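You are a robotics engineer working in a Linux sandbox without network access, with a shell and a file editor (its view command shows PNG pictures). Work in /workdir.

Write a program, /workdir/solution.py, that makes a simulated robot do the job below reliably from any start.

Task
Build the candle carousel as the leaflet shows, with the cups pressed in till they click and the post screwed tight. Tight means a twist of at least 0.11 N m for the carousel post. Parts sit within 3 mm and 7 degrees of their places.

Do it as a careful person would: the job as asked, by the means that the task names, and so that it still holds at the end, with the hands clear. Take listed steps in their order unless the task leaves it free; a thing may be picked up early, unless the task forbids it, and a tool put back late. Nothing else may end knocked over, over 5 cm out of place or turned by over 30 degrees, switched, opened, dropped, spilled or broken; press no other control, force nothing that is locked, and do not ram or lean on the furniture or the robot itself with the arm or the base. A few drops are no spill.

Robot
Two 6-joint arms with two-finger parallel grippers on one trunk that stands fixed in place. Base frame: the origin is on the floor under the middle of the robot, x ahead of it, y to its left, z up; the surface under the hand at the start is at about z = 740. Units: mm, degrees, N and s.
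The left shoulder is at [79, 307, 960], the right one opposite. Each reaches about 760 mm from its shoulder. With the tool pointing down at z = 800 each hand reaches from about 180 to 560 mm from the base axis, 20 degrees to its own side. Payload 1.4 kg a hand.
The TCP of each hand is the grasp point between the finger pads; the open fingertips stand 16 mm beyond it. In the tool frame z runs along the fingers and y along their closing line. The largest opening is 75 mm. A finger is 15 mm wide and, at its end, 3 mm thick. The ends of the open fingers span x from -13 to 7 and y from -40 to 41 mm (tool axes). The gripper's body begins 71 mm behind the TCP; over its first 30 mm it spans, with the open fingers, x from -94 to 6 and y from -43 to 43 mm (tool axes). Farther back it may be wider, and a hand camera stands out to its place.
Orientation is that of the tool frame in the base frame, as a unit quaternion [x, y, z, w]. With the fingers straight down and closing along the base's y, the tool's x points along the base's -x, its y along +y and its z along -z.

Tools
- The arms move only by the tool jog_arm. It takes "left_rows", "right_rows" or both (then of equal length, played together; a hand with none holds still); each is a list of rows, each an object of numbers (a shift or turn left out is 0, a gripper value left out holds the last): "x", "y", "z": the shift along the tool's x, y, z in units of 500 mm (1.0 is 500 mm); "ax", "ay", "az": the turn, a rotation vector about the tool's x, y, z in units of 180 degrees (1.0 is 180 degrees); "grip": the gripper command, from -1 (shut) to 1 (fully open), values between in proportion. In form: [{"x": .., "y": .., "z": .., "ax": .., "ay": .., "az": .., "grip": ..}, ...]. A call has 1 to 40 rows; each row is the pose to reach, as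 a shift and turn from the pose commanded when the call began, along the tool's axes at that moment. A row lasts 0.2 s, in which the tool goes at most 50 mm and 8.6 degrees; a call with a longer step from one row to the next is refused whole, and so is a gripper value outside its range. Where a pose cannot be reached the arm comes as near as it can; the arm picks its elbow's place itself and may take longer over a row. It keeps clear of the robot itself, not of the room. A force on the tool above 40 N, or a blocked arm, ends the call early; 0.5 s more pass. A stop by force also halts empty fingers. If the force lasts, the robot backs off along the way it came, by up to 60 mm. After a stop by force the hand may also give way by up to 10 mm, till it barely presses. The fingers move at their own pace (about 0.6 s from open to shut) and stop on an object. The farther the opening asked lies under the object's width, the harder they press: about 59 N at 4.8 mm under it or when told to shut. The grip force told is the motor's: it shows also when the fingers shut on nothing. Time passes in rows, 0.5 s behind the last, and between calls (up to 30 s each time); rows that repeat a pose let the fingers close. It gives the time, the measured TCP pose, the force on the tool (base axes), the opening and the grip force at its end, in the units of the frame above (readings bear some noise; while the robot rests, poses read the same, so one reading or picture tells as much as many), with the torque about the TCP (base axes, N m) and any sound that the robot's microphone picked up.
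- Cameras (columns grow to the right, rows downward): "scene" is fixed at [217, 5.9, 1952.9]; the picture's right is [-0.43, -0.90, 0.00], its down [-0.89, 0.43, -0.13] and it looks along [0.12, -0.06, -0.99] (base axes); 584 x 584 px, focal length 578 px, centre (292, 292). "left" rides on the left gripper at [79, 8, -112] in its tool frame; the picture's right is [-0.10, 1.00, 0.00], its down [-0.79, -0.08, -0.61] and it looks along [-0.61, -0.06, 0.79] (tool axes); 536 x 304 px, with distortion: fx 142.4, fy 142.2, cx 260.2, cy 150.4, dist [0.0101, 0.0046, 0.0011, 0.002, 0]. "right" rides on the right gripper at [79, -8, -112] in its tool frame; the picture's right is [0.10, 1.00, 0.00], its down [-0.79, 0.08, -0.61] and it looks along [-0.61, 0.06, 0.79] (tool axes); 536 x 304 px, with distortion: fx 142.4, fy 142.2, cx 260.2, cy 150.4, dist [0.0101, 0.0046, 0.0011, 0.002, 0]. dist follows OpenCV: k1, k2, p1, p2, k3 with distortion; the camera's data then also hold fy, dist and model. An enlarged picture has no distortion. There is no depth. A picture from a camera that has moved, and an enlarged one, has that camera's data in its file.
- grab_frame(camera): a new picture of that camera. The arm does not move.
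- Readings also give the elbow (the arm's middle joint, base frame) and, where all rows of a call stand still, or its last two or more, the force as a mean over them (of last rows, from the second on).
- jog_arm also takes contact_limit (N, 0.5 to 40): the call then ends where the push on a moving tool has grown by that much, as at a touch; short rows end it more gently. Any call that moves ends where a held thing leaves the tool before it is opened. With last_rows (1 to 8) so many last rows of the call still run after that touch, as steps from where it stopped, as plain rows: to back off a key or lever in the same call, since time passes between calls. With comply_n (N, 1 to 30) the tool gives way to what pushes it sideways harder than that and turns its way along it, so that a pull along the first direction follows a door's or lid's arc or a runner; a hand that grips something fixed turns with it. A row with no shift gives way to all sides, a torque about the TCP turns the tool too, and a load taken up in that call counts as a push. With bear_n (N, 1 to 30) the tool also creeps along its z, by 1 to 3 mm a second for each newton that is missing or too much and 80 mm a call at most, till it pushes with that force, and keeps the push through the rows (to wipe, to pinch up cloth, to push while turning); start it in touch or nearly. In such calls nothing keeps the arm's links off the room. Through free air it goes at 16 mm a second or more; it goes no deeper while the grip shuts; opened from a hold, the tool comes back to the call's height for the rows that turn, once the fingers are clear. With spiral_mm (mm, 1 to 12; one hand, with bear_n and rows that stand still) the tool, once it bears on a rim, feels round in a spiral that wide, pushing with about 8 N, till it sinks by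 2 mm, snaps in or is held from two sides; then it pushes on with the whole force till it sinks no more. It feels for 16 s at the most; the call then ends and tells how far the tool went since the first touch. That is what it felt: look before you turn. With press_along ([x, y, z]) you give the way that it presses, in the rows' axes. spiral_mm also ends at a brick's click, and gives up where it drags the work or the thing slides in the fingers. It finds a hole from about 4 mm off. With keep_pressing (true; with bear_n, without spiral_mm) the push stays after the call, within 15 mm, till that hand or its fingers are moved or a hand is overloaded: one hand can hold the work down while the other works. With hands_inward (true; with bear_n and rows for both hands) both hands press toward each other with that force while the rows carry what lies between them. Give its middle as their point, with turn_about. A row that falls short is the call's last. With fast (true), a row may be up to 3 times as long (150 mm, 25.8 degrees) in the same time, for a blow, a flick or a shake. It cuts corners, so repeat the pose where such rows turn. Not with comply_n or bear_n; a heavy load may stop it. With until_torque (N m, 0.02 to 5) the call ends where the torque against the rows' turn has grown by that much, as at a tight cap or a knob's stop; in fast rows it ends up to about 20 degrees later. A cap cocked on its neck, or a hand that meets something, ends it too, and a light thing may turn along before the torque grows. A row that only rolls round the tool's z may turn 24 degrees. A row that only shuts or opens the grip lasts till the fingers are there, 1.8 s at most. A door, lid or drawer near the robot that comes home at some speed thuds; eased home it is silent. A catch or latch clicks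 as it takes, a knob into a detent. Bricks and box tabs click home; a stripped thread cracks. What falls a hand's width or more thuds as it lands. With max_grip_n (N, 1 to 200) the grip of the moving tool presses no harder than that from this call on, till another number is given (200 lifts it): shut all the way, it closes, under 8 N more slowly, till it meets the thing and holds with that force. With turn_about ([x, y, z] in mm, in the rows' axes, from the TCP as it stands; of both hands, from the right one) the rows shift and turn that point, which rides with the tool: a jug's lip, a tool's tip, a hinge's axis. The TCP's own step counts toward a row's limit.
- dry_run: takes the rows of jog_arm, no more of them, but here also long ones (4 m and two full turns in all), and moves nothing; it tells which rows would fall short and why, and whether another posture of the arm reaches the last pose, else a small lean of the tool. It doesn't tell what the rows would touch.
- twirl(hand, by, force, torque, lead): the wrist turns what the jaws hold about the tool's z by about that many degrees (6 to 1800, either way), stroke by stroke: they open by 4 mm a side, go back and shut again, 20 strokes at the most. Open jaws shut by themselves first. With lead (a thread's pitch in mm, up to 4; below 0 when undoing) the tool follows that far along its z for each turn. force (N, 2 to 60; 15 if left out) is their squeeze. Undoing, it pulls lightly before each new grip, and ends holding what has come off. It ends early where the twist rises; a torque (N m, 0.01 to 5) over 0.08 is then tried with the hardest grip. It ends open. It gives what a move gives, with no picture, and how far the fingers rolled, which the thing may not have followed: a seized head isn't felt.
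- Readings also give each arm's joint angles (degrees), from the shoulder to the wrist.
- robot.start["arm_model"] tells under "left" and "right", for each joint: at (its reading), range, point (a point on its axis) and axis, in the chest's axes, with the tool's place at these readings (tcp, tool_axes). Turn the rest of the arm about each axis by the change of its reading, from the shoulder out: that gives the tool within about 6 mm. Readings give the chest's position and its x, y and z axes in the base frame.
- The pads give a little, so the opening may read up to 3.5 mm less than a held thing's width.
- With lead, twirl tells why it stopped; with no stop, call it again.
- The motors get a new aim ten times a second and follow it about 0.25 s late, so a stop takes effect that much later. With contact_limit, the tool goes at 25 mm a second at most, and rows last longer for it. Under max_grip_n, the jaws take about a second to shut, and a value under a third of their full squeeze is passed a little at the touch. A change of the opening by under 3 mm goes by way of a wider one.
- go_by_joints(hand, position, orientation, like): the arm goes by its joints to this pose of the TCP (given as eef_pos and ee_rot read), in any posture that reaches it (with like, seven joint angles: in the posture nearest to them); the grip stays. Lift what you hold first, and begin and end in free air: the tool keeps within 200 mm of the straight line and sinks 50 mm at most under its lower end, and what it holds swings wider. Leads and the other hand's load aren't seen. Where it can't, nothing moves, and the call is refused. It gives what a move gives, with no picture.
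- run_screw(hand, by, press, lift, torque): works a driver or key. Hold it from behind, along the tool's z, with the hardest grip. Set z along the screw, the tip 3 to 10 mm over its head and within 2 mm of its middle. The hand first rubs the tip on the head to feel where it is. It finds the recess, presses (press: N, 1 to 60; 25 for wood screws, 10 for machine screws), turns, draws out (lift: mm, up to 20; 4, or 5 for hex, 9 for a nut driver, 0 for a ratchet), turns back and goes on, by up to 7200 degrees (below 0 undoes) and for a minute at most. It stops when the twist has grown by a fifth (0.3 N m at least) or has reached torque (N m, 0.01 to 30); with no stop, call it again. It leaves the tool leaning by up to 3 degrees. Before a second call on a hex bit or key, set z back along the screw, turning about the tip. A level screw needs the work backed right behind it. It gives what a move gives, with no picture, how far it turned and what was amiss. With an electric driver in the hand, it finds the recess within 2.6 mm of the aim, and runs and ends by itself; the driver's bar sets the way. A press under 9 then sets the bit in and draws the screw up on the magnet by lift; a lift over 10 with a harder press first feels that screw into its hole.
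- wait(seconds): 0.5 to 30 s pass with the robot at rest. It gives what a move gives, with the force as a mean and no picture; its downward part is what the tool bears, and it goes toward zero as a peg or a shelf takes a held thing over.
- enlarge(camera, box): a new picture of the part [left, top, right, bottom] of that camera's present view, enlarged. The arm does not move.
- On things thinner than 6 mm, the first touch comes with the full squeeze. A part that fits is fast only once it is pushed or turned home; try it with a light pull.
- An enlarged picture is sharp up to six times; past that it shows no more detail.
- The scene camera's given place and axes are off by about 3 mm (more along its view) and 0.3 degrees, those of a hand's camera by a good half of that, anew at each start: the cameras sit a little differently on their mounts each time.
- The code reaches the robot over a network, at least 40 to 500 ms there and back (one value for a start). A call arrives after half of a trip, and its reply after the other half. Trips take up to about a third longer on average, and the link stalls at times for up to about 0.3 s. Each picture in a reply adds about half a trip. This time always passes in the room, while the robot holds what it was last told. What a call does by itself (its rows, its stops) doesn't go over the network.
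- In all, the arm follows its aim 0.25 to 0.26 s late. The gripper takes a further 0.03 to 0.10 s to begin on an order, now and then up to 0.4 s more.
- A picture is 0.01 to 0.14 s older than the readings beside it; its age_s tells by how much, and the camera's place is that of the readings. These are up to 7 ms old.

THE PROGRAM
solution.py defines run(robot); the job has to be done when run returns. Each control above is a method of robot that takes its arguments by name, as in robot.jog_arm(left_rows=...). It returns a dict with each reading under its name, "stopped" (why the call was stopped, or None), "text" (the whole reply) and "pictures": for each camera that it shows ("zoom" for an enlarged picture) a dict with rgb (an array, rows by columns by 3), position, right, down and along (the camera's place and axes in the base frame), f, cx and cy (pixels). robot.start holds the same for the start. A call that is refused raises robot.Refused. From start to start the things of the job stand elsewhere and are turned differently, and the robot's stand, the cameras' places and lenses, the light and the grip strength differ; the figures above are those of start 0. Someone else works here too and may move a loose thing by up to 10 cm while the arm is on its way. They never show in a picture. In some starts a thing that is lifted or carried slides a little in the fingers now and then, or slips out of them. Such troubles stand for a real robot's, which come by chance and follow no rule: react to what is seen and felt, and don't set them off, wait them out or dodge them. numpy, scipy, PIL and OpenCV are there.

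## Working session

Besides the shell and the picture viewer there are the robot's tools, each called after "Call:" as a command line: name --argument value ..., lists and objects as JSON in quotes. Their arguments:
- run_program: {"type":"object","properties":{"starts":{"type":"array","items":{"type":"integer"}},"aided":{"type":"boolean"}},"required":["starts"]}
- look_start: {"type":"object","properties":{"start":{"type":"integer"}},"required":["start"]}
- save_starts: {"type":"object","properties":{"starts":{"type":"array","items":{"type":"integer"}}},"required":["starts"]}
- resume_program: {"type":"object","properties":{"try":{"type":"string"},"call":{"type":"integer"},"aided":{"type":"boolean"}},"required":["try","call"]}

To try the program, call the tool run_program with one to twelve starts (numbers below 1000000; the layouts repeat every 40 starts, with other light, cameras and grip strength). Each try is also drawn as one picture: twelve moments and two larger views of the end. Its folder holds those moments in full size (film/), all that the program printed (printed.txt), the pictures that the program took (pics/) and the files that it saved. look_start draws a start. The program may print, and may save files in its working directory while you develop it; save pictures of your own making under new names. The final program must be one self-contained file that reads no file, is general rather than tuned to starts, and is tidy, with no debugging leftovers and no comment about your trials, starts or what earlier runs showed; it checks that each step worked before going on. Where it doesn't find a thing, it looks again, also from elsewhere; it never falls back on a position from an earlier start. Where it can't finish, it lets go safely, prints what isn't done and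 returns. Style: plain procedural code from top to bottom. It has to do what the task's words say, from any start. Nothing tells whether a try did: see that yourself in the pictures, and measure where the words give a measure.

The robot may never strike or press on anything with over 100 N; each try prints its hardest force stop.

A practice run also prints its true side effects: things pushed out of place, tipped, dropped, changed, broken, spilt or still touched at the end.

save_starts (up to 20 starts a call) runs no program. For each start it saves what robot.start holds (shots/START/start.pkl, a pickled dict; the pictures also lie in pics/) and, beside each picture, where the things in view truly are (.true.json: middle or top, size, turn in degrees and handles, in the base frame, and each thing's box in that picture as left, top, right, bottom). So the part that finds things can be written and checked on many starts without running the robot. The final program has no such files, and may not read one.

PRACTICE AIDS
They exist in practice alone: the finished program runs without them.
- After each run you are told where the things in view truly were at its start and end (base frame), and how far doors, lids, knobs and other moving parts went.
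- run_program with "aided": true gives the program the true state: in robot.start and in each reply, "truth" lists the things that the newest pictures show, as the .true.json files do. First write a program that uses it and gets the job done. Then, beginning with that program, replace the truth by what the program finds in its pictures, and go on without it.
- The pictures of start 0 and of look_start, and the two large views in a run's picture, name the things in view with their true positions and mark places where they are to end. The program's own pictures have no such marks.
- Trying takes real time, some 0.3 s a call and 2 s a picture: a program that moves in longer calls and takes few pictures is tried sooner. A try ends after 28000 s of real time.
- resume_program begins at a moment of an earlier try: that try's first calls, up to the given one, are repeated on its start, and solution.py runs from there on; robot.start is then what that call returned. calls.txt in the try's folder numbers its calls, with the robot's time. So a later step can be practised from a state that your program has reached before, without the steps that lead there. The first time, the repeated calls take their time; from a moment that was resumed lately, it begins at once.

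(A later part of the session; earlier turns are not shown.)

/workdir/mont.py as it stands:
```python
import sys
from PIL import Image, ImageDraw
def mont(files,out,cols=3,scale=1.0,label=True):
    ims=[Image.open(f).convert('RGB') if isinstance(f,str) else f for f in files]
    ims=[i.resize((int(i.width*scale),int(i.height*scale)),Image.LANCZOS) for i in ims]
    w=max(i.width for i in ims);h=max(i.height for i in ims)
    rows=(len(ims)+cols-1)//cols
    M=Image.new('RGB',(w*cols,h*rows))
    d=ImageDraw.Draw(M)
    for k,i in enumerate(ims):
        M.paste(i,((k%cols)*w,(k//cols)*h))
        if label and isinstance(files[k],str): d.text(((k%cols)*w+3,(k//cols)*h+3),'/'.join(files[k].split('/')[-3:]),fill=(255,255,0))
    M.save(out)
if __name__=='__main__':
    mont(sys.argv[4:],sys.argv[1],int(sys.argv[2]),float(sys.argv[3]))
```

```bash
cd /workdir && cat src/7_hands.py
```

```text
# ---------------------------------------------------------------- watching the work

def find(thing, picture, reach=5.0, turns=()):
    """The pose and quality with which a thing shows in a picture, near where it is expected or turned by these angles."""
    pose = thing["pose"]
    level = thing["kind"] not in ("vane", "candle") and tilt_of(pose) < 4 and (thing["done"] or not thing["on"])
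    prior = shift(*pose[:3, 3]) @ turn(Z, yaw_of(pose)) if level else pose
    spread = (4, 4, 1, 0.15, 0.15, 2) if level else (4, 4, 1, 1.5, 1.5, 2)
    guesses = [prior] + [prior @ turn(Z, degrees) for degrees in turns]
    guesses += list(shift(*ring(reach - 3, count=6).T) @ prior) if reach > 5 else []
    return max((fit(MODELS[thing["kind"]], guess, picture, spread, 5, others(thing)) for guess in guesses),
               key=lambda result: result[1])


def measure(thing, picture, reach=5.0, turns=()):
    """Correct a thing's pose by a picture, and with it that of the carousel if it is built in; tells whether it shows."""
    pose, quality = find(thing, picture, reach, turns)
    if quality > GOOD_FIT:
        if thing["done"]:
            relocate(root_of(thing), shift(*(pose - thing["pose"])[:3, 3]) @ root_of(thing)["pose"])
        relocate(thing, pose)
    return quality > GOOD_FIT


def sight(hand, thing, reach=5.0, turns=()):
    if state[hand]["load"]:
        relocate(state[hand]["load"], load_pose(hand))
    if not measure(thing, snap(hand, corners_of(thing), reach + 3), reach, turns):
        thing["unsure"] = True
        raise Trouble(f"the {thing['kind']} is not where it was seen")


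def load_pose(hand):
    return tool_of(hand) @ state[hand]["in hand"]


def holds(hand):
    return -4.5 < opening_of(hand) - state[hand]["width"] < 2


def sight_load(hand):
    """Find how the part sits between the fingers; it may have slid along them or turned about their closing line."""
    arm = state[hand]
    part = arm["load"]
    relocate(part, load_pose(hand))
    picture = snap(hand, corners_of(part), 12)
    pads = picture["tool"] @ shift(z=10)
    results = []
    for x, z, pitch in zip(*grid((0, -5, 5), (0, -5, 5), (0, -10, 10))):
        guess = pads @ shift(x, 0, z) @ turn(Y, pitch) @ shift(z=-10) @ arm["in hand"]
        pose, quality = fit(MODELS[part["kind"]], guess, picture, (2, 0.6, 2, 1, 3, 1.5), 3, with_riders(part)[1:], pads)
        results.append((quality - 0.03 * bool(results), pose))
    quality, pose = max(results, key=lambda result: result[0])
    if quality < GOOD_FIT or not holds(hand):
        raise Trouble(f"the {part['kind']} does not show between the fingers")
    arm["in hand"] = inv(picture["tool"]) @ pose
    relocate(part, pose)


def view(thing, distance, again=False):
    """Bring a free hand's camera over a thing; again means from elsewhere than the last times, or with the other hand."""
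    earlier = thing["views"] = thing["views"][-3:] if again else []
    options = []
    for hand in HANDS:
        postures = [joints for side, joints in earlier if side == hand]
        cost, joints = viewpoint(hand, middle_of(thing), distance, postures)
        cost += stretch(hand, middle_of(thing), 330) / 4 + 10 * len(postures) + 1000 * bool(state[hand]["load"])
        options.append((cost, hand, joints))
    _, hand, joints = min(options, key=lambda option: option[0])
    earlier.append((hand, go_to(hand, joints)))
    return hand


def match_riders(thing, picture):
    """Turn the base or the hub to where it fits a picture best with what it carries; tells whether it shows."""
    rotor = [rider for hub in all_of("hub") if hub is not thing for rider in with_riders(hub)]
    group = [member for member in with_riders(thing) if not any(member is one for one in rotor)]
    solids = [solid for member in group for solid in moved(MODELS[member["kind"]]["solids"], inv(thing["pose"]) @ member["pose"])]
    model, turns = make_model(solids, MODELS[thing["kind"]]["holes"], 3.0), np.arange(0.0, 360, 10)
    fits = [fit(model, thing["pose"] @ turn(Z, degrees), picture, (4, 4, 2, 0.5, 0.5, 5), 6, others(*group))
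            for degrees in turns]
    pose, quality = fits[np.argmax([quality for _, quality in fits] + 0.03 * np.cos(np.radians(turns)))]
    log('riders', thing["kind"], 'q %.2f' % quality, 'turn %.0f' % yaw_of(inv(thing["pose"]) @ pose))  # DEV
    if quality > GOOD_FIT:
        relocate(thing, thing["pose"] @ turn(Z, yaw_of(inv(thing["pose"]) @ pose)))
    return quality > GOOD_FIT


def look_for(thing, reach, again=False):
    """Look at a thing from close by, and search for it this far round where it is thought to be."""
    kind, before = thing["kind"], thing["pose"]
    picture = snap(view(thing, 130 + MODELS[kind]["radius"] + 1.3 * reach, again), corners_of(thing), reach)
    if thing["on"]:
        return (kind != "hub" or match_riders(thing, picture)) and measure(thing, picture, 10)
    yaws = np.array(RESTING[kind][0][1], float)
    ways = [(shift(*-before[:2, 3]) @ before, yaws - yaws[len(yaws) // 2])]
    ways += resting_ways(kind, middle_of(thing), apart_from(thing)) if len(with_riders(thing)) == 1 else []
    pose, quality = recognise(kind, picture, middle_of(thing), apart_from(thing), reach, ways)
    laden = kind == "base" and len(done_of("cup")) > 0
    if quality > CLUES[kind][4] - 0.25 * laden:
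        relocate(thing, shift(*pose[:3, 3]) @ turn(Z, yaw_of(pose)) if kind == "base" else pose)
        if not laden or match_riders(thing, picture):
            return True
        relocate(thing, before)
    return False


def search(thing):
    """Look for a loose thing that is not where it was seen: round about, then all over the table."""
    kind, riders = thing["kind"], with_riders(thing)
    if look_for(thing, 130) and look_for(thing, 20):
        return True
    state["fallen"].add(kind)
    if look_for(thing, 130, True) and look_for(thing, 20):
        return True
    pictures = table_pictures(0)
    things[:] = others(*riders)
    try:
        found = find_all({kind: len(all_of(kind)) + 1}, pictures)
        pose = things.pop()["pose"] if found else thing["pose"]
    finally:
        things.extend(riders)
    relocate(thing, pose)
    return found and (look_for(thing, 20) or look_for(thing, 20, True))


def on_table(part):
    """A part's pose if it had fallen straight down."""
    return shift(z=TABLE - corners_of(part)[:, 2].min()) @ part["pose"]


def come_loose(part):
    """Note that a part is out of its place with all that sat on it, and may lie any way round."""
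    for rider in with_riders(part):
        rider.update(on=None, seat=None, done=False, unsure=True)
        state["fallen"].add(rider["kind"])


def strayed(part):
    """Whether a part that does not show in its place is found elsewhere; if so, it is noted there."""
    state["fallen"].add(part["kind"])
    double = add_thing(part["kind"], on_table(part))
    try:
        found = search(double)
    finally:
        things[:] = others(double)
    if found:
        come_loose(part)
        part["pose"] = double["pose"]
    return found


def inspect(thing):
    """Find a thing's pose anew, searching for it if it has gone."""
    if not look_for(thing, 20):
        if thing["on"]:
            root = root_of(thing)
            if not look_for(root, 20):
                look_for(root, 130, True)
            if not (thing["fast"] or look_for(thing, 20, True) or look_for(thing, 20, True)):
                strayed(thing)
        elif not (look_for(thing, 20, True) or search(thing)):
            raise Trouble(f"a {thing['kind']} was not found")
    thing["unsure"] = False


def check_seat(hand, part):
    """Look whether a part sits in its seat, from where the hand is or else from other places; if not, it is to do again."""
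    kind, shown = part["kind"], False
    mark = part if kind == "hub" else part["on"]
    for attempt in range(4):
        if attempt:
            hand = view(part, 190, attempt > 1)
        if measure(mark, snap(hand, corners_of(mark), 13), 10):
            if mark is part:
                return
            goal = seat_pose(kind, part["on"], part["seat"])
            relocate(part, goal @ turn(Z, yaw_of(inv(goal) @ part["pose"])) if kind != "vane" else goal @ DROOP)
            pose, quality = find(part, snap(hand, corners_of(part)), 8)
            error = inv(goal) @ pose
            log('sits', kind, 'q %.2f' % quality, error[:3, 3], 'tilt %.1f' % tilt_of(error))  # DEV
            if quality > GOOD_FIT and norm(error[:3, 3]) < 3.2 and tilt_of(error) < 8:
                return
            shown |= quality > 0.8
    if shown:
        come_loose(part)
    elif not strayed(part):
        return
    raise Trouble(f"a {kind} does not sit well")


# ---------------------------------------------------------------- taking and placing

def approach(hand, part, grasp, width, hover):
    """Bring the open fingers round a part, correcting by the camera on the way down."""
    set_fingers(hand, width + FINGER_ROOM)
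    go_to(hand, joints_for(hand, shift(z=hover) @ part["pose"] @ grasp))
    sight(hand, part, 10)
    state[hand].update(width=width, hover=hover, top=tool_of(hand)[2, 3])
    settle(hand, shift(z=hover - 4) @ part["pose"] @ grasp, 3, 25)
    settle(hand, shift(z=14) @ part["pose"] @ grasp, 3)
    sight(hand, part)
    settle(hand, part["pose"] @ grasp, 1.0)


def rise(hand):
    """Go straight up to the height from which the hand came down, or as far as the arm reaches."""
    top, state[hand]["top"] = state[hand]["top"], None
    if top is not None:
        path = line_to(hand, shift(z=max(0.0, top - tool_of(hand)[2, 3])) @ tool_of(hand))
        drive(hand, path[joint_room(hand, path) > 0], 12.0)


def clasp(hand, part):
    set_fingers(hand, 0)
    if not holds(hand):
        raise Trouble(f"the fingers missed the {part['kind']}")


def unclasp(hand):
    relax(hand)
    state[hand]["load"] = None
    set_fingers(hand, state[hand]["width"] + FINGER_ROOM)


def pick(hand, part, grasp, width, hover):
    approach(hand, part, grasp, width, hover)
    clasp(hand, part)
    part.update(on=None, seat=None)
    state[hand].update({"load": part, "in hand": inv(grasp), "misses": 0})
    state["hub turns"] = 0
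    rise(hand)
    sight_load(hand)


def bring_over(hand, goal):
    arm = state[hand]
    go_to(hand, joints_for(hand, shift(z=arm["hover"]) @ goal @ inv(arm["in hand"])))
    arm["top"] = tool_of(hand)[2, 3]
    sight_load(hand)


def set_down(hand, goal):
    """Put the part in the hand on the table."""
    arm = state[hand]
    part = arm["load"]
    bring_over(hand, goal)
    settle(hand, shift(z=8) @ goal @ inv(arm["in hand"]), 2.5, 12)
    move(hand, goal @ inv(arm["in hand"]), 3.0, 1.5)
    relocate(part, shift(*(load_pose(hand) - goal)[:2, 3]) @ goal)
    part["moves"] += 1
    unclasp(hand)
    rise(hand)


def nudge(part):
    """Sweep a part that cannot be taken as it lies a little way along the table."""
    hand, start, end, outcome = plan_nudge(part)
    part["moves"] += 1
    set_fingers(hand, 0, 10)
    go_to(hand, joints_for(hand, shift(z=35) @ start))
    planned = middle_of(part)
    measure(part, snap(hand, corners_of(part), 13), 10)
    error = shift(*middle_of(part) - planned)
    state[hand].update(width=0.0, top=tool_of(hand)[2, 3])
    part["unsure"] = True
    settle(hand, error @ start, 2.0)
    move(hand, error @ end, 6.0)
    move(hand, error @ shift(*(start - end)[:3, 3] / 5) @ end)
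    relocate(part, outcome)
    rise(hand)


def peek(hand, post):
    """The hub in the hand hides the post, so swing the arm aside for a look, ending with its play on the way back."""
    arm = state[hand]
    move(hand, shift(z=arm["top"] - tool_of(hand)[2, 3]) @ tool_of(hand))
    joints = joints_of(hand)
    swings = np.outer([-1, 1], np.eye(6)[0]) * np.degrees(80 / norm((post["pose"] - arm_root(hand))[:2, 3]))
    swings = np.vstack([swings, joints_for(hand, shift(*ring(80, count=12).T) @ tool_of(hand)) - joints])
    swings = swings[joint_room(hand, joints + 1.3 * swings) > 0]
    gaps = gaps_at(hand, joints + 1.3 * swings, carried_by(hand), others(arm["load"]))[:, 0]
    ahead, beside, _ = put(inv(tool_at(hand, joints + swings)), [middle_of(post)])[:, 0].T
    hidden = lack(np.maximum(ahead, abs(beside)), 70) - ahead / 20
    swing = swings[np.argmin(hidden + 20 * lack(gaps, 15) + norm(swings[:, 1:], axis=1) / 3)]
    drive(hand, [joints + 1.3 * swing, joints + swing], 20.0)
    try:
        sight(hand, post["on"], 10)
        sight(hand, post)
    finally:
        drive(hand, [joints], 20.0)


def line_up(hand, support, seat, height, within, reach=5.0):
    """Hold the part this high above its seat, correcting by what the camera shows of its support."""
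    for attempt in range(4):
        if support["kind"] != "post":
            sight(hand, support, reach)
        elif not attempt:
            peek(hand, support)
        goal = support["pose"] @ shift(z=height) @ seat
        error = as_step(inv(goal) @ load_pose(hand))
        if norm(error[:2]) < within and abs(error[2]) < 3 and norm(error[3:]) < 2:
            return
        move(hand, goal @ inv(state[hand]["in hand"]))


def height_over(hand, support, seat, force):
    """How far the pressed part is above its seat; for the post, which must not be let go too early, the camera tells."""
    pose, quality = find(support, snap(hand, corners_of(support))) if support["kind"] == "base" else (None, 0)
    log('height by readings %.1f' % ((load_pose(hand) - support["pose"] @ seat)[2, 3] + ARM_FLEX * force))  # DEV
    if quality > GOOD_FIT:
        return (load_pose(hand) - pose @ seat)[2, 3]
    return (load_pose(hand) - support["pose"] @ seat)[2, 3] + ARM_FLEX * force


def push_home(hand, part, support, seat):
    """Lower the part into its seat and press it; tells whether it went in, as a cup shows by its click.

    The soft arm gives way sideways when it is sent deeper than it can go, so it is aimed anew at the height reached.
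    """
    kind, clicks = part["kind"], state["clicks"]
    goal = support["pose"] @ seat @ inv(state[hand]["in hand"])
    move(hand, goal, 3.0, 0.0)
    for force in PARTS[kind]["push"] * np.array([1, 1.4, 1.8]):
        gap = (tool_of(hand) - goal)[2, 3]
        if gap > 2.5:
            move(hand, shift(z=gap - 1) @ goal, 3.0, 0.0)
        drive(hand, [], 3.0, force)
        part["fast"] = kind == "cup" and state["clicks"] > clicks
        height = np.nan if kind == "cup" else height_over(hand, support, seat, force)
        log('pushed', kind, force, 'gap %.1f height %.1f' % (gap, height), 'clicks', state["clicks"] - clicks, state["reading"][hand + "_contact_force"])  # DEV
        if part["fast"] or -8 < height < PARTS[kind]["within"]:
            return True
    return False


def insert(hand, goal, support, number):
    """Put the part in the hand into a seat; if it catches on the rim, lift it and try again a little aside."""
    arm = state[hand]
    part = arm["load"]
    kind, seat = part["kind"], inv(support["pose"]) @ goal
    low = PARTS[kind]["depth"] + 7
    bring_over(hand, goal)
    line_up(hand, support, seat, arm["hover"] - 4, 2.5, 10)
    for aside in shift(*np.vstack([np.zeros((2, 3)), ring(2.0, count=4)]).T):
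        move(hand, support["pose"] @ shift(z=low) @ seat @ inv(arm["in hand"]))
        sight_load(hand)
        line_up(hand, support, aside @ seat, low, 0.8)
        if push_home(hand, part, support, aside @ seat):
            unclasp(hand)
            relocate(part, support["pose"] @ seat)
            part.update(on=support, seat=number, done=kind != "post")
            rise(hand)
            return
        relax(hand)
    arm["misses"] += 1
    support["unsure"] = True
    raise Trouble(f"the {kind} does not go into its seat")


def stroke(hand, thing, grasps, force, **options):
    """Take hold of a thing, turn it along a row of grasps and let go; gives why the turn was stopped, if it was."""
    clasp(hand, thing)
    tools = thing["pose"] @ grasps
    path = reachable(hand, joints_for(hand, shift(*(tool_of(hand) - tools[0])[:3, 3]) @ tools))
    drive(hand, path[1:3], 4.0, force)
    stopped = follow(hand, path[3:], 4.0, force, **options)
    unclasp(hand)
    return stopped


def screw(post):
    """Turn the post home stroke by stroke, pressing so that the base stays put, till the twist rises twice running."""
    base = post["on"]
    hand, grasps, width = plan_stroke(post, -200)
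    log('strokes', hand, len(grasps), tilt_of(grasps[0]))  # DEV
    approach(hand, post, grasps[0], width, HOVER["post"])
    tight = 0
    for _ in range(3 + 450 // len(grasps)):
        yaw = yaw_of(base["pose"])
        stopped = stroke(hand, post, grasps, 14.0, until_torque=0.18)
        if stopped and "torque" not in stopped:
            raise Trouble(f"the {hand} arm was stopped: {stopped}")
        sight(hand, base, 8, np.arange(-45.0, 45, 7.5))
        slip = wrap(yaw_of(base["pose"]) - yaw)
        tight = tight + 1 if stopped or abs(slip) > 10 else 0
        post["pose"] = post["pose"] @ turn(Z, -slip)
        sight(hand, post)
        height = (post["pose"] - base["pose"])[2, 3]
        log('stroke', 'stopped' * bool(stopped), 'slip %.1f' % slip, 'height %.1f' % height)  # DEV
        if tight >= 2 and height < 2:
            post.update(pose=base["pose"].copy(), done=True, fast=True)
            rise(hand)
            return
        path = reachable(hand, joints_for(hand, post["pose"] @ grasps))
        drive(hand, path[np.argmin(norm(path - joints_of(hand), axis=1))::-1], 20.0)
        sight(hand, post)
        settle(hand, post["pose"] @ grasps[0], 1.5)
    raise Trouble("the post does not get tight")


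def turn_hub(hub, degrees):
    state["hub turns"] += 1
    hand, grasps, width = plan_stroke(hub, degrees)
    approach(hand, hub, grasps[0], width, HOVER["hub"])
    hub["unsure"] = True
    if stroke(hand, hub, grasps, 0.0):
        raise Trouble("the hub does not turn")
    relocate(hub, hub["pose"] @ grasps[-1] @ inv(grasps[0]))
    hub["unsure"] = False
    rise(hand)
    sight(hand, hub, 5, (-8, 8))
```

```bash
cd /workdir && cat src/8_job.py dev.py ex.py sm.sh lg.sh ed.py; cat sim.py
```

```text
# ---------------------------------------------------------------- the job

def carry_carousel():
    """Take the carousel to where the arms work better, if there is such a place and it is seen to be free."""
    base, seen = all_of("base")[0], []
    while plan := plan_carry(base):
        hand, grasp, width, hover, goal = plan
        near = [thing for thing in others(base, *seen) if thing["kind"] in PARTS and not thing["on"]
                and norm((middle_of(thing) - goal[:3, 3])[:2]) < 220]
        for thing in near:
            inspect(thing)
        seen += near
        if not near:
            log('carry', hand, base["pose"][:2, 3], goal[:2, 3], tilt_of(grasp))  # DEV
            state["carousel goal"] = goal
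            pick(hand, base, grasp, width, hover)
            deliver(hand)
            return


def deliver(hand):
    """Take what is in the hand to its seat and see that it sits there, or put it on the table."""
    part = state[hand]["load"]
    goal, seat = (state["carousel goal"], None) if part["kind"] == "base" else plan_delivery(hand)
    if seat is None:
        set_down(hand, goal)
        part["unsure"] = True
        return
    insert(hand, goal, *seat)
    if part["done"] and not part["fast"]:
        check_seat(hand, part)


def advance(kind):
    """Do the next thing toward building in the parts of this kind."""
    base, loaded = all_of("base")[0], [hand for hand in HANDS if state[hand]["load"]]
    inspected = [thing for thing in things if thing["unsure"] and not is_held(thing) and (thing["done"] or not loaded)]
    for thing in inspected:
        inspect(thing)
    if loaded:
        return deliver(loaded[0])
    waiting = [part for part in all_of(kind) if not part["done"]]
    if not free_seats(kind):
        return None
    if not waiting:
        state["fallen"].add(kind)
        if not find_all({kind: len(all_of(kind)) + 1}, table_pictures(0)):
            raise Trouble(f"a {kind} was not found")
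        return None
    part = state["part"] = min(waiting, key=lambda part: (part["failures"] // 2, -part["moves"],
                                                          norm(middle_of(part) - middle_of(base))))
    if kind == "post" and part["on"] is base:
        return screw(part)
    if not done_of("hub") and state["carried for"].count(kind) < 2 + part["failures"] // 2:
        state["carried for"].append(kind)
        return carry_carousel()
    if not state["hub turns"] and not any(part is thing for thing in inspected):
        inspect(part)
    plan = plan_pick(part)
    if plan is None:
        return nudge(part)
    hand, grasp, width, degrees = plan
    if degrees:
        return turn_hub(all_of("hub")[0], degrees)
    pick(hand, part, grasp, width, HOVER[kind])
    return deliver(hand)


def is_held(thing):
    return any(state[hand]["load"] is root_of(thing) for hand in HANDS)


def recover():
    """After a mishap: take the push off, note a part that has slipped out, and get the hands up and clear."""
    call("wait", seconds=2)
    state["hub turns"] = 0
    for hand in HANDS:
        arm = state[hand]
        part = arm["load"]
        relax(hand)
        if part and not holds(hand):
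            relocate(part, load_pose(hand))
            relocate(part, on_table(part))
            state["fallen"].add(part["kind"])
            part["unsure"], arm["load"] = True, None
        if not arm["load"] and arm["top"] is not None:
            unclasp(hand)
        rise(hand)


def attempt(step, *arguments):
    """Take a step; tells whether it went without a mishap."""
    try:
        step(*arguments)
        return True
    except (Trouble, ValueError, state["robot"].Refused) as trouble:
        state["last trouble"] = str(trouble)
        log('TROUBLE', trouble, __import__("traceback").format_exc() * isinstance(trouble, ValueError))  # DEV
        return False


def build(kind):
    """Build in all parts of one kind; tells whether that worked."""
    mishaps = 0
    for _ in range(16 + 16 * PARTS[kind]["count"]):
        if len(done_of(kind)) == PARTS[kind]["count"] or not free_seats(kind) or mishaps > 8:
            break
        before = len(done_of(kind))
        if not attempt(advance, kind):
            mishaps += 1
            (state["part"] or all_of("base")[0])["failures"] += 1
            attempt(recover)
        mishaps *= len(done_of(kind)) <= before
        checkpoint(kind)  # DEV
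    return len(done_of(kind)) == PARTS[kind]["count"]


def review():
    """Look the loosely sitting parts over once more; one that is out of place is to do again."""
    hub = all_of("hub")[0]
    inspect(hub)
    for part in done_of("vane") + done_of("candle"):
        check_seat(min(HANDS, key=lambda hand: norm(tool_of(hand)[:3, 3] - middle_of(hub))), part)


def clear_hand(hand):
    """Put down what the hand still holds, and take it out of the way."""
    part = state[hand]["load"]
    if part and part["kind"] == "base":
        set_down(hand, state["carousel goal"])
    elif part:
        poses, _, gaps = table_poses(part)
        set_down(hand, plan_put_down(hand, poses, 50 * lack(gaps, 8))[1])
    park(hand)


def run(robot):
    set_up(robot)
    if any(attempt(survey) for _ in range(3)):
        for _ in range(4):
            if not all(build(kind) for kind in PARTS):
                break
            if attempt(review) and all(len(done_of(kind)) == part["count"] for kind, part in PARTS.items()):
                break
    for hand in HANDS:
        if not attempt(clear_hand, hand):
            attempt(recover)
            attempt(clear_hand, hand)
    missing = [f"{part['count'] - len(done_of(kind))} x {kind}" for kind, part in PARTS.items()
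               if len(done_of(kind)) < part["count"]]
    print(f"Not built in: {', '.join(missing)} ({state['last trouble']})." if missing else "The carousel is built.")


# ======== development hooks (not part of the solution)
import pickle as _pk, time as _tm, traceback as _tb, os as _os
np.set_printoptions(precision=2,suppress=True,linewidth=170)
_L=open('dev.txt','w');_D=dict(n=0,calls=0,truth={},rec=[],t0=_tm.time());_os.makedirs('ov',exist_ok=True)
def log(*a): print(f"[{_D['calls']}]",*a,file=_L,flush=True)
_print=print
def print(*a,**k):
    _print(*a,**k)
    if 'file' not in k: log('PRINT',*a)
class _Robot:
    def __init__(s,r): s.r=r;s.start=r.start;s.Refused=r.Refused;_D['truth0']=r.start.get('truth')
    def __getattr__(s,n):
        def f(**k):
            _D['calls']+=1;r=getattr(s.r,n)(**k)
            if r.get('truth'): _D['truth']=r['truth']
            if r.get('stopped'): log('STOP',n,r['stopped'])
            t=r['text']
            if n!='enlarge':
                ex=[l for l in t.split('\n') if not any(l.startswith(x) for x in('time','left_','right_','chest','left joints','right joints'))]
                if ex: log('TEXT',n,' | '.join(ex)[:400])
            return r
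        return f
_develop=develop
def develop(camera,raw):
    p=_develop(camera,raw);p['rgb']=raw['rgb'];p['id']=_D['calls'];p['cam']=camera
    _pk.dump({k:v for k,v in p.items() if k not in('shares','lab','rgb','hidden')}|dict(hidden=cv2.imencode('.png',p['hidden'])[1],things=[(t['kind'],t['pose']) for t in things],tone=state['table tone',camera],truth=_D['truth']),open(f"ov/{p['id']:04d}.pkl",'wb'))
    return p
def overlay(picture,items,name,around=()):
    im=picture['rgb'].copy()
    for model,pose in items:
        index,outline,_=visible_edges(model,pose,picture,around)
        for (u,v),o in zip(project(picture,put(pose,model['point'][index])),outline):
            im[int(v),int(u)]=(0,255,0) if o else (255,0,255)
    cv2.putText(im,name,(3,im.shape[0]-6),0,.5,(255,255,0));cv2.imwrite(f"ov/{name.split()[0]}.png",im[...,::-1])
_recognise=recognise
def recognise(kind,picture,place,*a,**k):
    pose,q=_recognise(kind,picture,place,*a,**k);_D['n']+=1
    log('recognise',kind,'pic',picture['id'],place.round(),'q %.2f'%q,'' if pose is None else (put(pose,[MODELS[kind]['middle']])[0].round(1),Rotation.from_matrix(pose[:3,:3]).as_euler('ZYX',degrees=True).round()),'t%.0f'%(_tm.time()-_D['t0']))
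    if pose is not None: overlay(picture,[(MODELS[kind],pose)],f"{picture['id']:04d}_{_D['n']}_{kind.replace(' ','')} {q:.2f}")
    return pose,q
_solve=solve_offsets
def solve_offsets(base):
    _solve(base);log('offsets',state['left']['offsets'],state['left']['root'].round(1),state['right']['offsets'],state['right']['root'].round(1),base['pose'][:2,3],'%.1f'%yaw_of(base['pose']))
_calcam=calibrate_camera
def calibrate_camera(hand):
    r=_calcam(hand);log('mount',hand,r,state[hand]['told mount'][:3,3],state[hand]['mount'][:3,3]);return r
_NAMES={'base':'carousel base','candle':'small red candle','hub':'rotor hub','vane':'rotor vane','cup':'candle cup','post':'carousel post'}
def dump_things(truth=None):
    for t in things:
        m=middle_of(t);o=''
        c=[x for x in (truth or _D['truth0'] or []) if x['name']==_NAMES.get(t['kind'],t['kind'])]
        if c: x=min(c,key=lambda x:norm(m-x['centre']));o=f"err {m-x['centre']} true yaw {x['yaw']} tilt {x['tilt']}"
        log('THING',t['kind'],m.round(1),Rotation.from_matrix(t['pose'][:3,:3]).as_euler('ZYX',degrees=True).round(),'done' if t['done'] else '',o)
def checkpoint(name): _pk.dump(({k:v for k,v in state.items() if k!='robot'},things,state['robot'].start),open(f"cp{_D['calls']}.pkl",'wb'));log('CHECKPOINT',name,'t %.0f'%state['reading']['time'],'real %.0f'%(_tm.time()-_D['t0']))
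_survey=survey
def survey():
    r=_survey();dump_things();log('table',state['table'].ravel());checkpoint('survey');return r
_fit=fit
def _watch(f,*a,**k):
    global fit
    best=[]
    def g(m,gu,p,*x,**kk):
        r=_fit(m,gu,p,*x,**kk);best.append((r[1],r[0],p,m));return r
    fit=g
    try: return f(*a,**k),best,None
    except Trouble as e: return None,best,e
    finally: fit=_fit
_find=find
def find(thing,picture,*a,**k):
    old=thing['pose'];pose,q=_find(thing,picture,*a,**k);_D['n']+=1;kind=thing['kind'].replace(' ','')
    log('see',kind,'q %.2f'%q,'at',pose[:3,3].round(1),Rotation.from_matrix(pose[:3,:3]).as_euler('ZYX',degrees=True).round(1),'d',(pose-old)[:3,3].round(1),'rot %.1f'%norm(as_step(inv(old)@pose)[3:]))
    overlay(picture,[(MODELS[thing['kind']],pose)],f"{picture['id']:04d}_{_D['n']}_{kind} {q:.2f}",others(thing));return pose,q
_sight_load=sight_load
def sight_load(hand):
    a=state[hand];old=a['in hand'];r,best,e=_watch(_sight_load,hand)
    if best:
        q,pose,p,m=max([best[0]]+[(b[0]-.03,*b[1:]) for b in best[1:]],key=lambda b:b[0]);_D['n']+=1
        log('load',a['load']['kind'],'q %.2f first %.2f'%(q,best[0][0]),'change',as_step(shift(z=-10)@a['in hand']@inv(old)@shift(z=10)).round(1),'w',opening_of(hand));overlay(p,[(m,pose)],f"{p['id']:04d}_{_D['n']}_load {q:.2f}")
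    if e: raise e
_follow=follow
def follow(hand,path,*a,**k):
    q0=joints_of(hand);s0=state[hand]['slack'].copy();r=_follow(hand,path,*a,**k);path=[q0,*path]
    _D['rec'].append((hand,q0,np.array(path[-1]),s0,state[hand]['slack'].copy(),joints_of(hand),_D['calls'],len(path)));_pk.dump(_D['rec'],open('moves.pkl','wb'))
    if _D.get('moves'): log('MOVE want',path[-1]-q0,'miss',joints_of(hand)-path[-1],'mm',(tool_of(hand)-tool_at(hand,path[-1]))[:3,3])
    return r
def resume(robot,f):
    s,t,start=_pk.load(open(f,'rb'));state.clear();state.update(s,robot=robot,reading=robot.start if 'left_eef_pos' in robot.start else s['reading']);things[:]=t;robot.start=start
    for h in HANDS: state[h].setdefault('push',np.zeros(6));state[h].setdefault('force',None)
    for t in things:
        for k,v in dict(failures=0,seat=None,unsure=False,moves=0,views=[],fast=t['done'] and t['kind'] in('post','cup')).items(): t.setdefault(k,v)
    for h in HANDS: state[h].setdefault('top',None)
    for k,v in {'hub turns':0,'clicks':0,'carried for':[],'last trouble':'','part':things[0]}.items(): state.setdefault(k,v)
    things[0]['done']=True
    state.setdefault('table seen',np.array([[200.,state['table'][0,1]],[state['table'][1,0]-100,state['table'][1,1]]]))
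    _D['calls']=int(f.split('cp')[-1][:-4])
def rd(hand,tag=''):
    r=state['reading'];log('READ',tag,tool_of(hand)[:3,3],'F',r[hand+'_contact_force'],'T',r[hand+'_torque'],'w',r[hand+'_grip_width'],r[hand+'_grasp_force'])
_run=run
def run(robot):
    robot=_Robot(robot)
    try: globals().get('experiment',_run)(robot)
    except Exception: log(_tb.format_exc());_print(_tb.format_exc()[-600:])
    log('END real %.0f s cpu %.0f s'%(_tm.time()-_D['t0'],_tm.process_time()),'rss',__import__('resource').getrusage(0).ru_maxrss//1000)
def go_on(robot,f):
    global set_up,survey
    set_up=lambda r:resume(r,f)
    survey=lambda:True
    _run(robot)
#!/bin/bash
# sm.sh run-glob : short summary of runs
for d in "$@"; do echo "== $d"; grep -E "TROUBLE|STOP|^\[[0-9]+\] (plan|carry|END|PRINT|Traceback|table cost)|Error" $d/dev.txt | grep -v "torque grew" | sed -E 's/best pick.*turn/turn/' | cut -c1-${W:-130}; done
#!/bin/bash
# lg.sh run from to : log excerpt
awk -F'[][]' -v a=$2 -v b=$3 '$2>=a && $2<=b' runs/$1/dev.txt | grep -v "CHECKPOINT" | sed -E 's/array//g; s/ t[0-9]+$//; s/ +/ /g; s/\(\[ ?/[/g; s/\]\)/]/g' | cut -c1-${W:-150}
def sub(f,old,new):
    f='/workdir/src/'+f if '/' not in f else f
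    s=open(f).read();assert s.count(old)==1,(f,old,s.count(old));open(f,'w').write(s.replace(old,new))
def between(f,a,b,new):
    f='/workdir/src/'+f if '/' not in f else f
    s=open(f).read();assert s.count(a)==1,(f,a,s.count(a));i=s.index(a);j=s.index(b,i+1) if b else len(s);open(f,'w').write(s[:i]+new+s[j:])
"""kinematic stand-in for the robot with fake perception: finds planner dead ends.  python sim.py first last [drop p] [move p]"""
import os;os.environ['OMP_NUM_THREADS']=os.environ['OPENBLAS_NUM_THREADS']='1'
exec(open('/workdir/off.py').read())
import traceback
W=[];S={};START=pickle.load(open('/workdir/shots/9/start.pkl','rb'))
def log(*a): print(f"[{S['calls']}]",*a,file=S['log'],flush=True)
def checkpoint(name):
    if 0: pickle.dump(({k:v for k,v in state.items() if k!='robot'},things,START),open(f"/tmp/sim/cp{S['seed']}_{S['calls']}.pkl",'wb'))
def print(*a,**k):
    import builtins
    if 'file' in k: builtins.print(*a,**k)
    else: S['said']=a[0]
def noise(mm,deg): return from_step(np.r_[R.normal(0,mm,3),R.normal(0,deg,3)])
def riders(t): return [t]+[r for o in W if o['on'] is t for r in riders(o)]
def move_true(t,pose):
    c=pose@inv(t['pose'])
    for r in riders(t): r['pose']=c@r['pose']
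def gap_true(kind,pose,rest):
    b=part_balls(kind,np.eye(4));return model_gaps(centres_of(pose,b),b[:,3],placed(rest),40)[0]
def layout():
    W.clear();U=R.uniform;b=np.array([U(355,600),U(-175,70)]);left=b[1]+U(585,655);front=min(U(100,270),b[0]-220)
    def add(kind,make,gap=12):
        for _ in range(500):
            p=make();c=put(p,MODELS[kind]['corners'])
            if c[:,0].min()>max(front+20,150) and c[:,1].max()<left-30 and c[:,1].min()>left-1230 and gap_true(kind,p,W)>gap and (kind not in PARTS or min(norm(c.mean(0)[:2]-[60,300*s]) for s in(1,-1))<675): break
        W.append(dict(kind=kind,pose=p,on=None,fast=False));return W[-1]
    at=lambda x,y,yaw,rest:shift(x,y)@turn(Z,yaw)@rest
    add('base',lambda:at(*b,U(0,360),resting(20)));add('leaflet',lambda:at(max(b[0]+U(160,320),610),b[1]+U(-90,90),U(-5,5),resting(0)))
    c=add('candle rack',lambda:at(np.clip(b[0]+U(-100,120),330,580),b[1]+U(170,350),U(-115,-65),resting(0)),20)
    v=add('vane rack',lambda:at(np.clip(b[0]+U(-80,100),330,560),b[1]-U(240,400),U(85,97),resting(0)),20)
    add('hub',lambda:at(b[0]-U(30,200),b[1]-U(40,360),U(0,360),resting(17)),20)
    for _ in range(4): add('cup',lambda:at(c['pose'][0,3]+U(-230,190),c['pose'][1,3]+U(-420,200),0,resting(12)),20)
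    for k in range(6):
        r=R.random() if k==0 else 1
        if r<.35: W.append(dict(kind='vane',pose=v['pose']@shift(50.*R.integers(6)-125,0,25.6)@turn(Z,R.choice([90,-90]))@DROOP,on=None,fast=False));continue
        rest=RESTING['vane'][2 if r<.45 else 0][0]
        add('vane',lambda:at(v['pose'][0,3]+U(-220,130),v['pose'][1,3]+U(-220,330),U(0,360),rest)@shift(-32))
    for kind,seat in [('post',RACKED_POST)]+[('candle',s) for s in RACKED_CANDLES]: W.append(dict(kind=kind,pose=c['pose']@seat,on=c,fast=False))
    S['table']=np.array([[front,left-1260],[front+700,left]])
class Robot:
    start=START
    class Refused(Exception): pass
def call(control,**k): S['calls']+=1;return state['reading']
def seats_true(t):
    if t['kind'] not in PARTS: return []
    p=PARTS[t['kind']];return [(s,s['pose']@seat) for s in W if s['kind']==p['support'] and (s['on'] or s['kind']=='base') for seat in p['seats']]
def seat_under(t):
    for s,g in seats_true(t):
        e=inv(g)@t['pose']
        if norm(e[:2,3])<14 and -30<e[2,3]<PARTS[t['kind']]['depth'] and tilt_of(e)<9 and (t['kind']!='vane' or abs(yaw_of(e))<9): return s,g,e[2,3]
def fall(t,wild=False):
    kind=t['kind'];ways=[r for r,_ in RESTING[kind]][:3 if kind=='vane' else 9];up=t['pose'][2,:3]
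    if kind in('post','candle') and tilt_of(t['pose'])>8 or wild and kind in('post','candle'): rest=ways[0]
    elif wild: rest=ways[R.choice(len(ways))] if R.random()<.5 else ways[0]
    elif kind=='vane' and 15<tilt_of(t['pose'])<40: rest=ways[0]
    else: rest=max(ways,key=lambda r:r[2,:3]@up)
    axis=2 if kind in('post','candle') and abs(rest[2,2])<.5 else 0
    head=lambda p:np.degrees(np.arctan2(p[1,axis],p[0,axis]))
    for k in range(300):
        p=turn(Z,head(t['pose'])-head(rest)+R.normal(0,90 if wild else 1.5))@rest;m=middle_of(t)+R.normal(0,40 if wild else 1+k/10,3)
        p=shift(*(m-put(p,[MODELS[kind]['middle']])[0])[:2])@p
        if gap_true(kind,p,[o for o in W if not any(o is r for r in riders(t))])>-1: break
    move_true(t,p)
def let_go(hand,wild=False):
    t=S['held'].pop(hand)[0];u=None if wild else seat_under(t)
    if S.get('turning'): u=(*seats_true(t)[0],0);S['turning']=False
    if t['kind']=='base' : move_true(t,shift(*t['pose'][:2,3],760)@turn(Z,yaw_of(t['pose'])));return
    if u and u[2]<3.5:
        s,g,_=u;p=g@(DROOP if t['kind']=='vane' else turn(Z,yaw_of(inv(g)@t['pose'])));t['on']=s
        if t['kind']=='post': p=p@shift(z=-4.5*min(S['screwed']/1080,1));t['fast']=S['screwed']>=1080
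        move_true(t,p)
    else:
        low=corners_of(t)[:,2].min()-TABLE
        if low>14: S['events'].append(f"drop-{t['kind']}");log('SIM dropped',t['kind'],low)
        t['on']=None;fall(t,low>25)
def set_width(hand,w): state['reading']=dict(state['reading']);state['reading'][hand+'_grip_width']=w
def set_fingers(hand,opening,squeeze=200):
    S['calls']+=1
    if opening>0:
        if hand in S['held']: let_go(hand)
        set_width(hand,min(opening,75));return opening
    tool=tool_of(hand);pad=put(tool,slab((-4,0,4),(-4,0,4),(4,8,12,15)))
    c=[t for t in W if t['kind'] in GRASPS and model_gaps(pad.T[None],np.zeros(len(pad)),placed([t]))[0]<0]
    if not c: set_width(hand,0.);return 0.
    t=min(c,key=lambda t:t['kind']=='base');S['picks']+=1;S['turning']=t['kind']=='post' and t['on'] is not None and t['on']['kind']=='base' and state['part']['kind']=='post' and state['part']['on'] is all_of('base')[0] and not state['part']['done']
    if t['kind']=='post' and t['fast'] and not S['turning']: t=t['on']
    in_hand=inv(tool)@t['pose'];seated=t['on'] is not None and t['kind'] in('hub','post') and t['on']['kind']!='candle rack'
    if not seated and t['kind']!='base':
        k=3 if R.random()<.12 else 1;in_hand=shift(z=10)@shift(R.normal(0,.9*k),0,R.normal(0,.8*k))@from_step(np.r_[0,0,0,R.normal(0,[.6,1.2*k,.8])])@shift(z=-10)@in_hand
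    S['picks']-=seated;t['on']=None;S['held'][hand]=t,in_hand;S['jam']=None;set_width(hand,state[hand]['width']-1.2)
def follow(hand,path,pace=35.,force=None,**options):
    arm=state[hand];S['calls']+=1;path=subdivide(hand,[aim_of(hand),*path],8,3);assert np.isfinite(path).all();stopped=None
    held=S['held'].get(hand);end=path[-1];tool=tool_at(hand,end)@noise(.4,.1)
    if held and S.get('turning'):
        turned=-sum(wrap(np.diff(yaw_of(tool_at(hand,path)@held[1]))));S['screwed']+=turned
        if S['screwed']>1080 and options: stopped='the torque grew'
    elif held:
        t=held[0];move_true(t,tool@held[1]);u=seat_under(t)
        if u:
            if S['jam'] is None: S['jam']=R.random()<.15 and state[hand]['load'] is not None
            floor=PARTS[t['kind']]['depth']*(.99 if norm((inv(u[1])@t['pose'])[:2,3])>3.2 else .6 if S['jam'] else 0)
            tool=shift(z=max(0,floor-u[2]))@tool
            if t['kind']=='cup' and (force or 0)>5 and not floor: state['clicks']+=1;t['fast']=True
        else: S['jam']=None;tool=shift(z=max(0,TABLE-corners_of(t)[:,2].min()))@tool
    b=finger_balls(opening_of(hand));tool=shift(z=max(0,TABLE-(put(tool,b[:,:3])[:,2]-b[:,3]).min()))@tool
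    q=joints_for(hand,tool);q=q if np.isfinite(q).all() else end
    rest=[o for o in W if o is not S.get('ghost') and not(held and any(o is r for r in riders(held[0])))]
    if pace>15 and S['move'] and R.random()<S['move']:
        t=R.choice([o for o in rest if o['kind'] in GRASPS and not o['on'] and abs(corners_of(o)[:,2].min()-TABLE)<3 and not any(o is h[0] for h in S['held'].values())] or [None])
        for _ in range(20 if t else 0):
            p=shift(*R.uniform(-70,70,2))@t['pose']
            if gap_true(t['kind'],p,[o for o in W if not any(o is r for r in riders(t))])>15 and 200<p[0,3]<620 and abs(p[1,3])<S['table'][1,1]-80: move_true(t,p);S['events'].append('moved-'+t['kind']);log('SIM moved',t['kind']);break
    balls=np.vstack([finger_balls(opening_of(hand)+3*bool(held)),BODY_BALLS]+([part_balls(held[0]['kind'],held[1])] if held and pace>15 else []))
    c,r=arm_balls(hand,np.vstack([path[1:-1] if force is None else np.zeros((0,6)),q]),balls)
    g=model_gaps(c,r,placed(rest),1).min()
    if g<-2.2:
        k=min(rest,key=lambda o:model_gaps(c,r,placed([o]),1).min())['kind'];S['events'].append(f'hit-{k}{g:.0f}');log('SIM hit',k,g,'pace',pace)
    set_joints(hand,q);arm.update(aim=end,force=None if stopped else force)
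    if held:
        move_true(held[0],tool_of(hand)@held[1])
        if pace>15 and held[0]['kind']!='base' and state[hand]['load'] and R.random()<S['drop']:
            move_true(held[0],tool_at(hand,path[R.integers(len(path))])@held[1]);let_go(hand,True);set_width(hand,0.);stopped='the held thing left the tool'
    return stopped
def snap(camera,points,margin=8.):
    S['calls']+=1;S['pics']+=1
    if camera not in HANDS: return dict(eye=shift(400,0,1900)@turn(X,180),f=570.,centre=np.array([600.,600]),fingers=[],hidden=np.zeros((1200,1200),np.uint8))
    tool=tool_of(camera)
    return dict(tool=tool,eye=tool@state[camera]['mount'],f=142.,centre=np.array([260.,150]),hidden=np.zeros((304,536),np.uint8),
                fingers=[ConvexHull(put(tool,c)).equations for c in [s[0] for s in finger_solids(opening_of(camera))]+GRIPPER_BODY])
def share(t,picture):
    k=(id(t),t['pose'].tobytes())
    if k not in picture: picture[k]=visible_edges(MODELS[t['kind']],t['pose'],picture,[o for o in W if o is not t])[2]
    return picture[k]
def alike(t,guess):
    kind=t['kind']
    if kind=='vane': return t['pose']
    period={'base':90,'hub':60,'candle rack':360,'vane rack':180}.get(kind,.01)
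    return t['pose']@turn(Z,period*np.round(yaw_of(inv(t['pose'])@guess)/period))
def fit(model,guess,picture,spread,reach,around=(),axes=None,prior=None):
    kind=[k for k,m in MODELS.items() if m is model][0]
    for t in W:
        if t['kind']==kind:
            p=alike(t,guess)
            if norm(put(p,model['corners'])-put(guess,model['corners']),axis=1).mean()<reach+3: return p@noise(.3,.25),.9*min(1,share(t,picture)/.25)
    return guess,.2
def unexplained(kind,around): return [t for t in W if t['kind']==kind and all(norm(middle_of(t)-middle_of(o))>9 for o in around if o['kind']==kind)]
def recognise(kind,picture,place,around,reach=None,ways=None):
    for t in sorted(unexplained(kind,around),key=lambda t:norm(middle_of(t)-place)):
        ups=[r[2,:3] for r,_ in ways];up=t['pose'][2,:3]
        if abs(middle_of(t)-place)[:2].max()<reach+8 and share(t,picture)>.3 and max(u@up if kind=='vane' else np.cos(np.arccos(np.clip(u[2],-1,1))-np.arccos(np.clip(up[2],-1,1))) for u in ups)>.95:
            S['yaw',kind]=t;return alike(t,shift(*place)@ways[0][0])@noise(1,.5),.9
    return None,0.
def collect(kind,count,pictures):
    for t in unexplained(kind,things):
        if len(all_of(kind))<count and not t['on'] and any(share(t,p)>.5 for p in pictures): add_thing(kind,t['pose']@noise(2,1))
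    return len(all_of(kind))==count
def match_riders(thing,picture):
    t=[t for t in W if t['kind']==thing['kind']][0]
    if norm(middle_of(t)-middle_of(thing))>10 or share(t,picture)<.15: return False
    e=yaw_of(inv(thing['pose'])@alike(t,thing['pose']));relocate(thing,thing['pose']@turn(Z,e));return True
def survey():
    things.clear();state['floor']=TABLE;state['table seen']=S['table'].copy();state['table']=S['table'].copy();state['wall']=S['table'][1,1]+100
    for h in HANDS: set_joints(h,parked(h));state[h]['offsets']=R.normal(0,[1,1.5,1.5,2,2,2]);set_joints(h,parked(h))
    for t in W:
        n=add_thing(t['kind'],t['pose']@noise(1.5,.4) if t['kind']!='base' else t['pose'].copy(),all_of('candle rack')[0] if t['on'] else None);n['done']=t['kind']=='base'
        if t['on']: n['pose']=n['on']['pose']@inv(t['on']['pose'])@t['pose']
    log('layout',' '.join('%s:%d,%d'%(t['kind'],*middle_of(t)[:2]) for t in W if t['kind']!='candle'))
_attempt=attempt
def attempt(step,*a):
    r=_attempt(step,*a)
    if not r: S['events'].append('T:'+state['last trouble'].replace('the ','').replace(' ','_')[:34])
    if not r and 'first' not in S: S['first']=1;pickle.dump(({k:v for k,v in state.items() if k!='robot'},things,START),open(f"/tmp/sim/first{S['seed']}.pkl",'wb'))
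    if S['calls']>6000: raise RuntimeError('too long')
    return r
_turn_hub=turn_hub
def turn_hub(*a): S['turns']+=1;_turn_hub(*a)
_nudge=nudge
def nudge(part):
    t=min([t for t in W if t['kind']==part['kind']],key=lambda t:norm(middle_of(t)-middle_of(part)));S['events'].append('nudge-'+part['kind']);S['ghost']=t
    try: _nudge(part)
    finally: S['ghost']=None
    t['pose']=part['pose']@shift(*R.normal(0,5,3));t['pose']=turn(Z,0)@shift(*t['pose'][:3,3])@turn(Z,R.normal(0,12))@shift(*-t['pose'][:3,3])@t['pose'];fall(t)
def trial(seed,drop=0,move=0,keep=False):
    global R,dice
    os.makedirs('/tmp/sim',exist_ok=True);R=np.random.default_rng(seed);dice=np.random.default_rng(0);S.clear()
    S.update(seed=seed,keep=keep,calls=0,pics=0,picks=0,turns=0,screwed=0,held={},events=[],drop=drop,move=move,said='',log=open(f'/tmp/sim/{seed}.txt','w'));layout();t0=time.process_time()
    try: run(Robot())
    except Exception as e: log(traceback.format_exc());S['said']='CRASH '+repr(e)[:80]
    ok=all(t['on'] and t['on']['kind']==PARTS[t['kind']]['support'] and (t['fast'] or t['kind'] not in('post','cup')) for t in W if t['kind'] in PARTS) and not S['held']
    pickle.dump(({k:v for k,v in state.items() if k!='robot'},things,START),open(f'/tmp/sim/end{seed}.pkl','wb'));ev={}
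    for e in S['events']: ev[e]=ev.get(e,0)+1
    return f"{seed} {'ok' if ok else 'FAIL'} c{S['calls']} p{S['picks']} t{S['turns']} {time.process_time()-t0:.0f}s "+' '.join(k+(f'*{n}' if n>1 else '') for k,n in ev.items())+('' if ok and S['said']=='The carousel is built.' else ' || '+S['said'][:110])
if __name__=='__main__':
    from multiprocessing import Pool
    from functools import partial
    a=sys.argv[1:];seeds=range(*map(int,a[0].split('-'))) if '-' in a[0] else list(map(int,a[0].split(',')))
    with Pool(2) as pool:
        for line in pool.imap_unordered(partial(trial,drop=float(a[1]) if a[1:] else 0,move=float(a[2]) if a[2:] else 0,keep=len(seeds)<5),seeds): print(line,file=sys.stdout,flush=True)
```

```bash
cd /workdir && cat off.py; ls runs | tail -12; ls runs/034_start0 | head -30; ./sm.sh runs/034_start0 | tail -22; du -sh runs; df -h /workdir | tail -1
```

```text
"""offline harness: loads the sources without run()"""
import glob,pickle,json,time,os,sys
for _f in sorted(glob.glob('/workdir/src/[0-9]*.py')): exec(compile(open(_f).read(),_f,'exec'))
np.set_printoptions(precision=2,suppress=True,linewidth=170)
class Fake:
    def __init__(s,start): s.start=start
def set_joints(hand,q):
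    q=q-state[hand]['offsets'];state['reading']=dict(state['reading']);state['reading'][hand+'_joint angles']=np.insert(q,2,0);state['reading'][hand+'_eef_pos']=tool_at(hand,q)[:3,3]
def fake_start(n):
    set_up(Fake(pickle.load(open(f'/workdir/shots/{n}/start.pkl','rb'))))
    for h in HANDS: set_joints(h,joints_for(h, shift(300, 390 * SIDE[h], 1060) @ pointing(20 * SIDE[h], 20)))
def load_checkpoint(f):
    s,t,start=pickle.load(open(f,'rb'));state.clear();state.update(s,robot=Fake(start));things[:]=t
def load_pic(run,i,set_things=True):
    p=pickle.load(open(f'{run}/ov/{i:04d}.pkl','rb'));L=sorted(glob.glob(f'{run}/ov/*.pkl'));k=L.index(f'{run}/ov/{i:04d}.pkl')-len(L);rgb=cv2.imread(sorted(glob.glob(f'{run}/pics/*_zoom.png'),key=lambda f:int(os.path.basename(f).split('_')[0]))[k])[...,::-1].copy()
    state['table tone',p['cam']]=p['tone'];p['rgb']=rgb;p['hidden']=cv2.imdecode(p['hidden'],0);p['shares']=colour_shares(p['cam'],rgb)
    p['lab']=cv2.GaussianBlur(cv2.cvtColor(rgb.astype(np.float32)/255,cv2.COLOR_RGB2Lab),(0,0),0.8)
    if set_things: things.clear();[add_thing(*t) for t in p['things']]
    return p
from PIL import Image
from mont import mont
def draw(picture,items,k=1,around=()):
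    im=cv2.resize(picture['rgb'],None,fx=k,fy=k,interpolation=cv2.INTER_CUBIC)
    for model,pose in items:
        index,outline,_=visible_edges(model,pose,picture,around)
        for (u,v),o in zip(project(picture,put(pose,model['point'][index]))*k,outline): im[int(v),int(u)]=(0,255,0) if o else (255,0,255)
    return Image.fromarray(im)
def euler(T): return Rotation.from_matrix(T[:3,:3]).as_euler('ZYX',degrees=True)
def log(*a): print(*a)
034_start1
034_start12
034_start14
034_start15
034_start16
034_start2
034_start4
034_start5
034_start8
035_start15
035_start16
035_start4
calls.txt
cp121.pkl
cp224.pkl
cp259.pkl
cp292.pkl
cp320.pkl
cp336.pkl
cp338.pkl
cp340.pkl
cp361.pkl
cp368.pkl
cp380.pkl
cp383.pkl
cp386.pkl
cp389.pkl
cp392.pkl
cp395.pkl
cp63.pkl
cp83.pkl
cp85.pkl
dev.txt
film
film.png
moves.pkl
ov
pics
printed.txt
solution.py
== runs/034_start0
[65] carry right [ 367.82 -175.52] [320. -80.] 180.0
[88] plan post left 7 pick 6 onward 7 finish 7 turn 0.0 tilts 19 20
[227] plan cup right 5 pick 2 onward 3 finish 3 turn 0.0 tilts 1 0
[261] plan cup right 3 pick 16 onward 7 finish 7 turn 0.0 tilts 20 20
[294] plan cup right 2 pick 20 onward 11 finish 11 turn 0.0 tilts 31 30
[323] plan cup left 9 pick 38 onward 68 finish 71 turn 0 tilts 40 40
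[335] TROUBLE the cup does not show between the fingers 
[337] STOP jog_arm stopped in row 1 (left hand): the held thing left the tool; the commanded pose is now the measured one
[337] TROUBLE the left arm was stopped: stopped in row 1 (left hand): the held thing left the tool; the commanded pose is now the 
[342] plan cup left 8 pick 47 onward 49 finish inf turn 0 tilts 30 30
[354] table cost 24.0 [240.  60. 752.] -60.0 0.0
[363] plan cup right 5 pick 7 onward 3 finish 3 turn 0.0 tilts 1 0
[367] TROUBLE the cup is not where it was seen 
[379] TROUBLE no way was found to take the cup to its place 
[382] TROUBLE no way was found to take the cup to its place 
[385] TROUBLE no way was found to take the cup to its place 
[388] TROUBLE no way was found to take the cup to its place 
[391] TROUBLE no way was found to take the cup to its place 
[394] TROUBLE no way was found to take the cup to its place 
[396] PRINT Not built in: 1 x cup, 4 x candle, 1 x hub, 6 x vane (no way was found to take the cup to its place).
[396] END real 1145 s cpu 104 s rss 250
4.3G	runs
/dev/vda        252G  5.9G   76G   8% /
```

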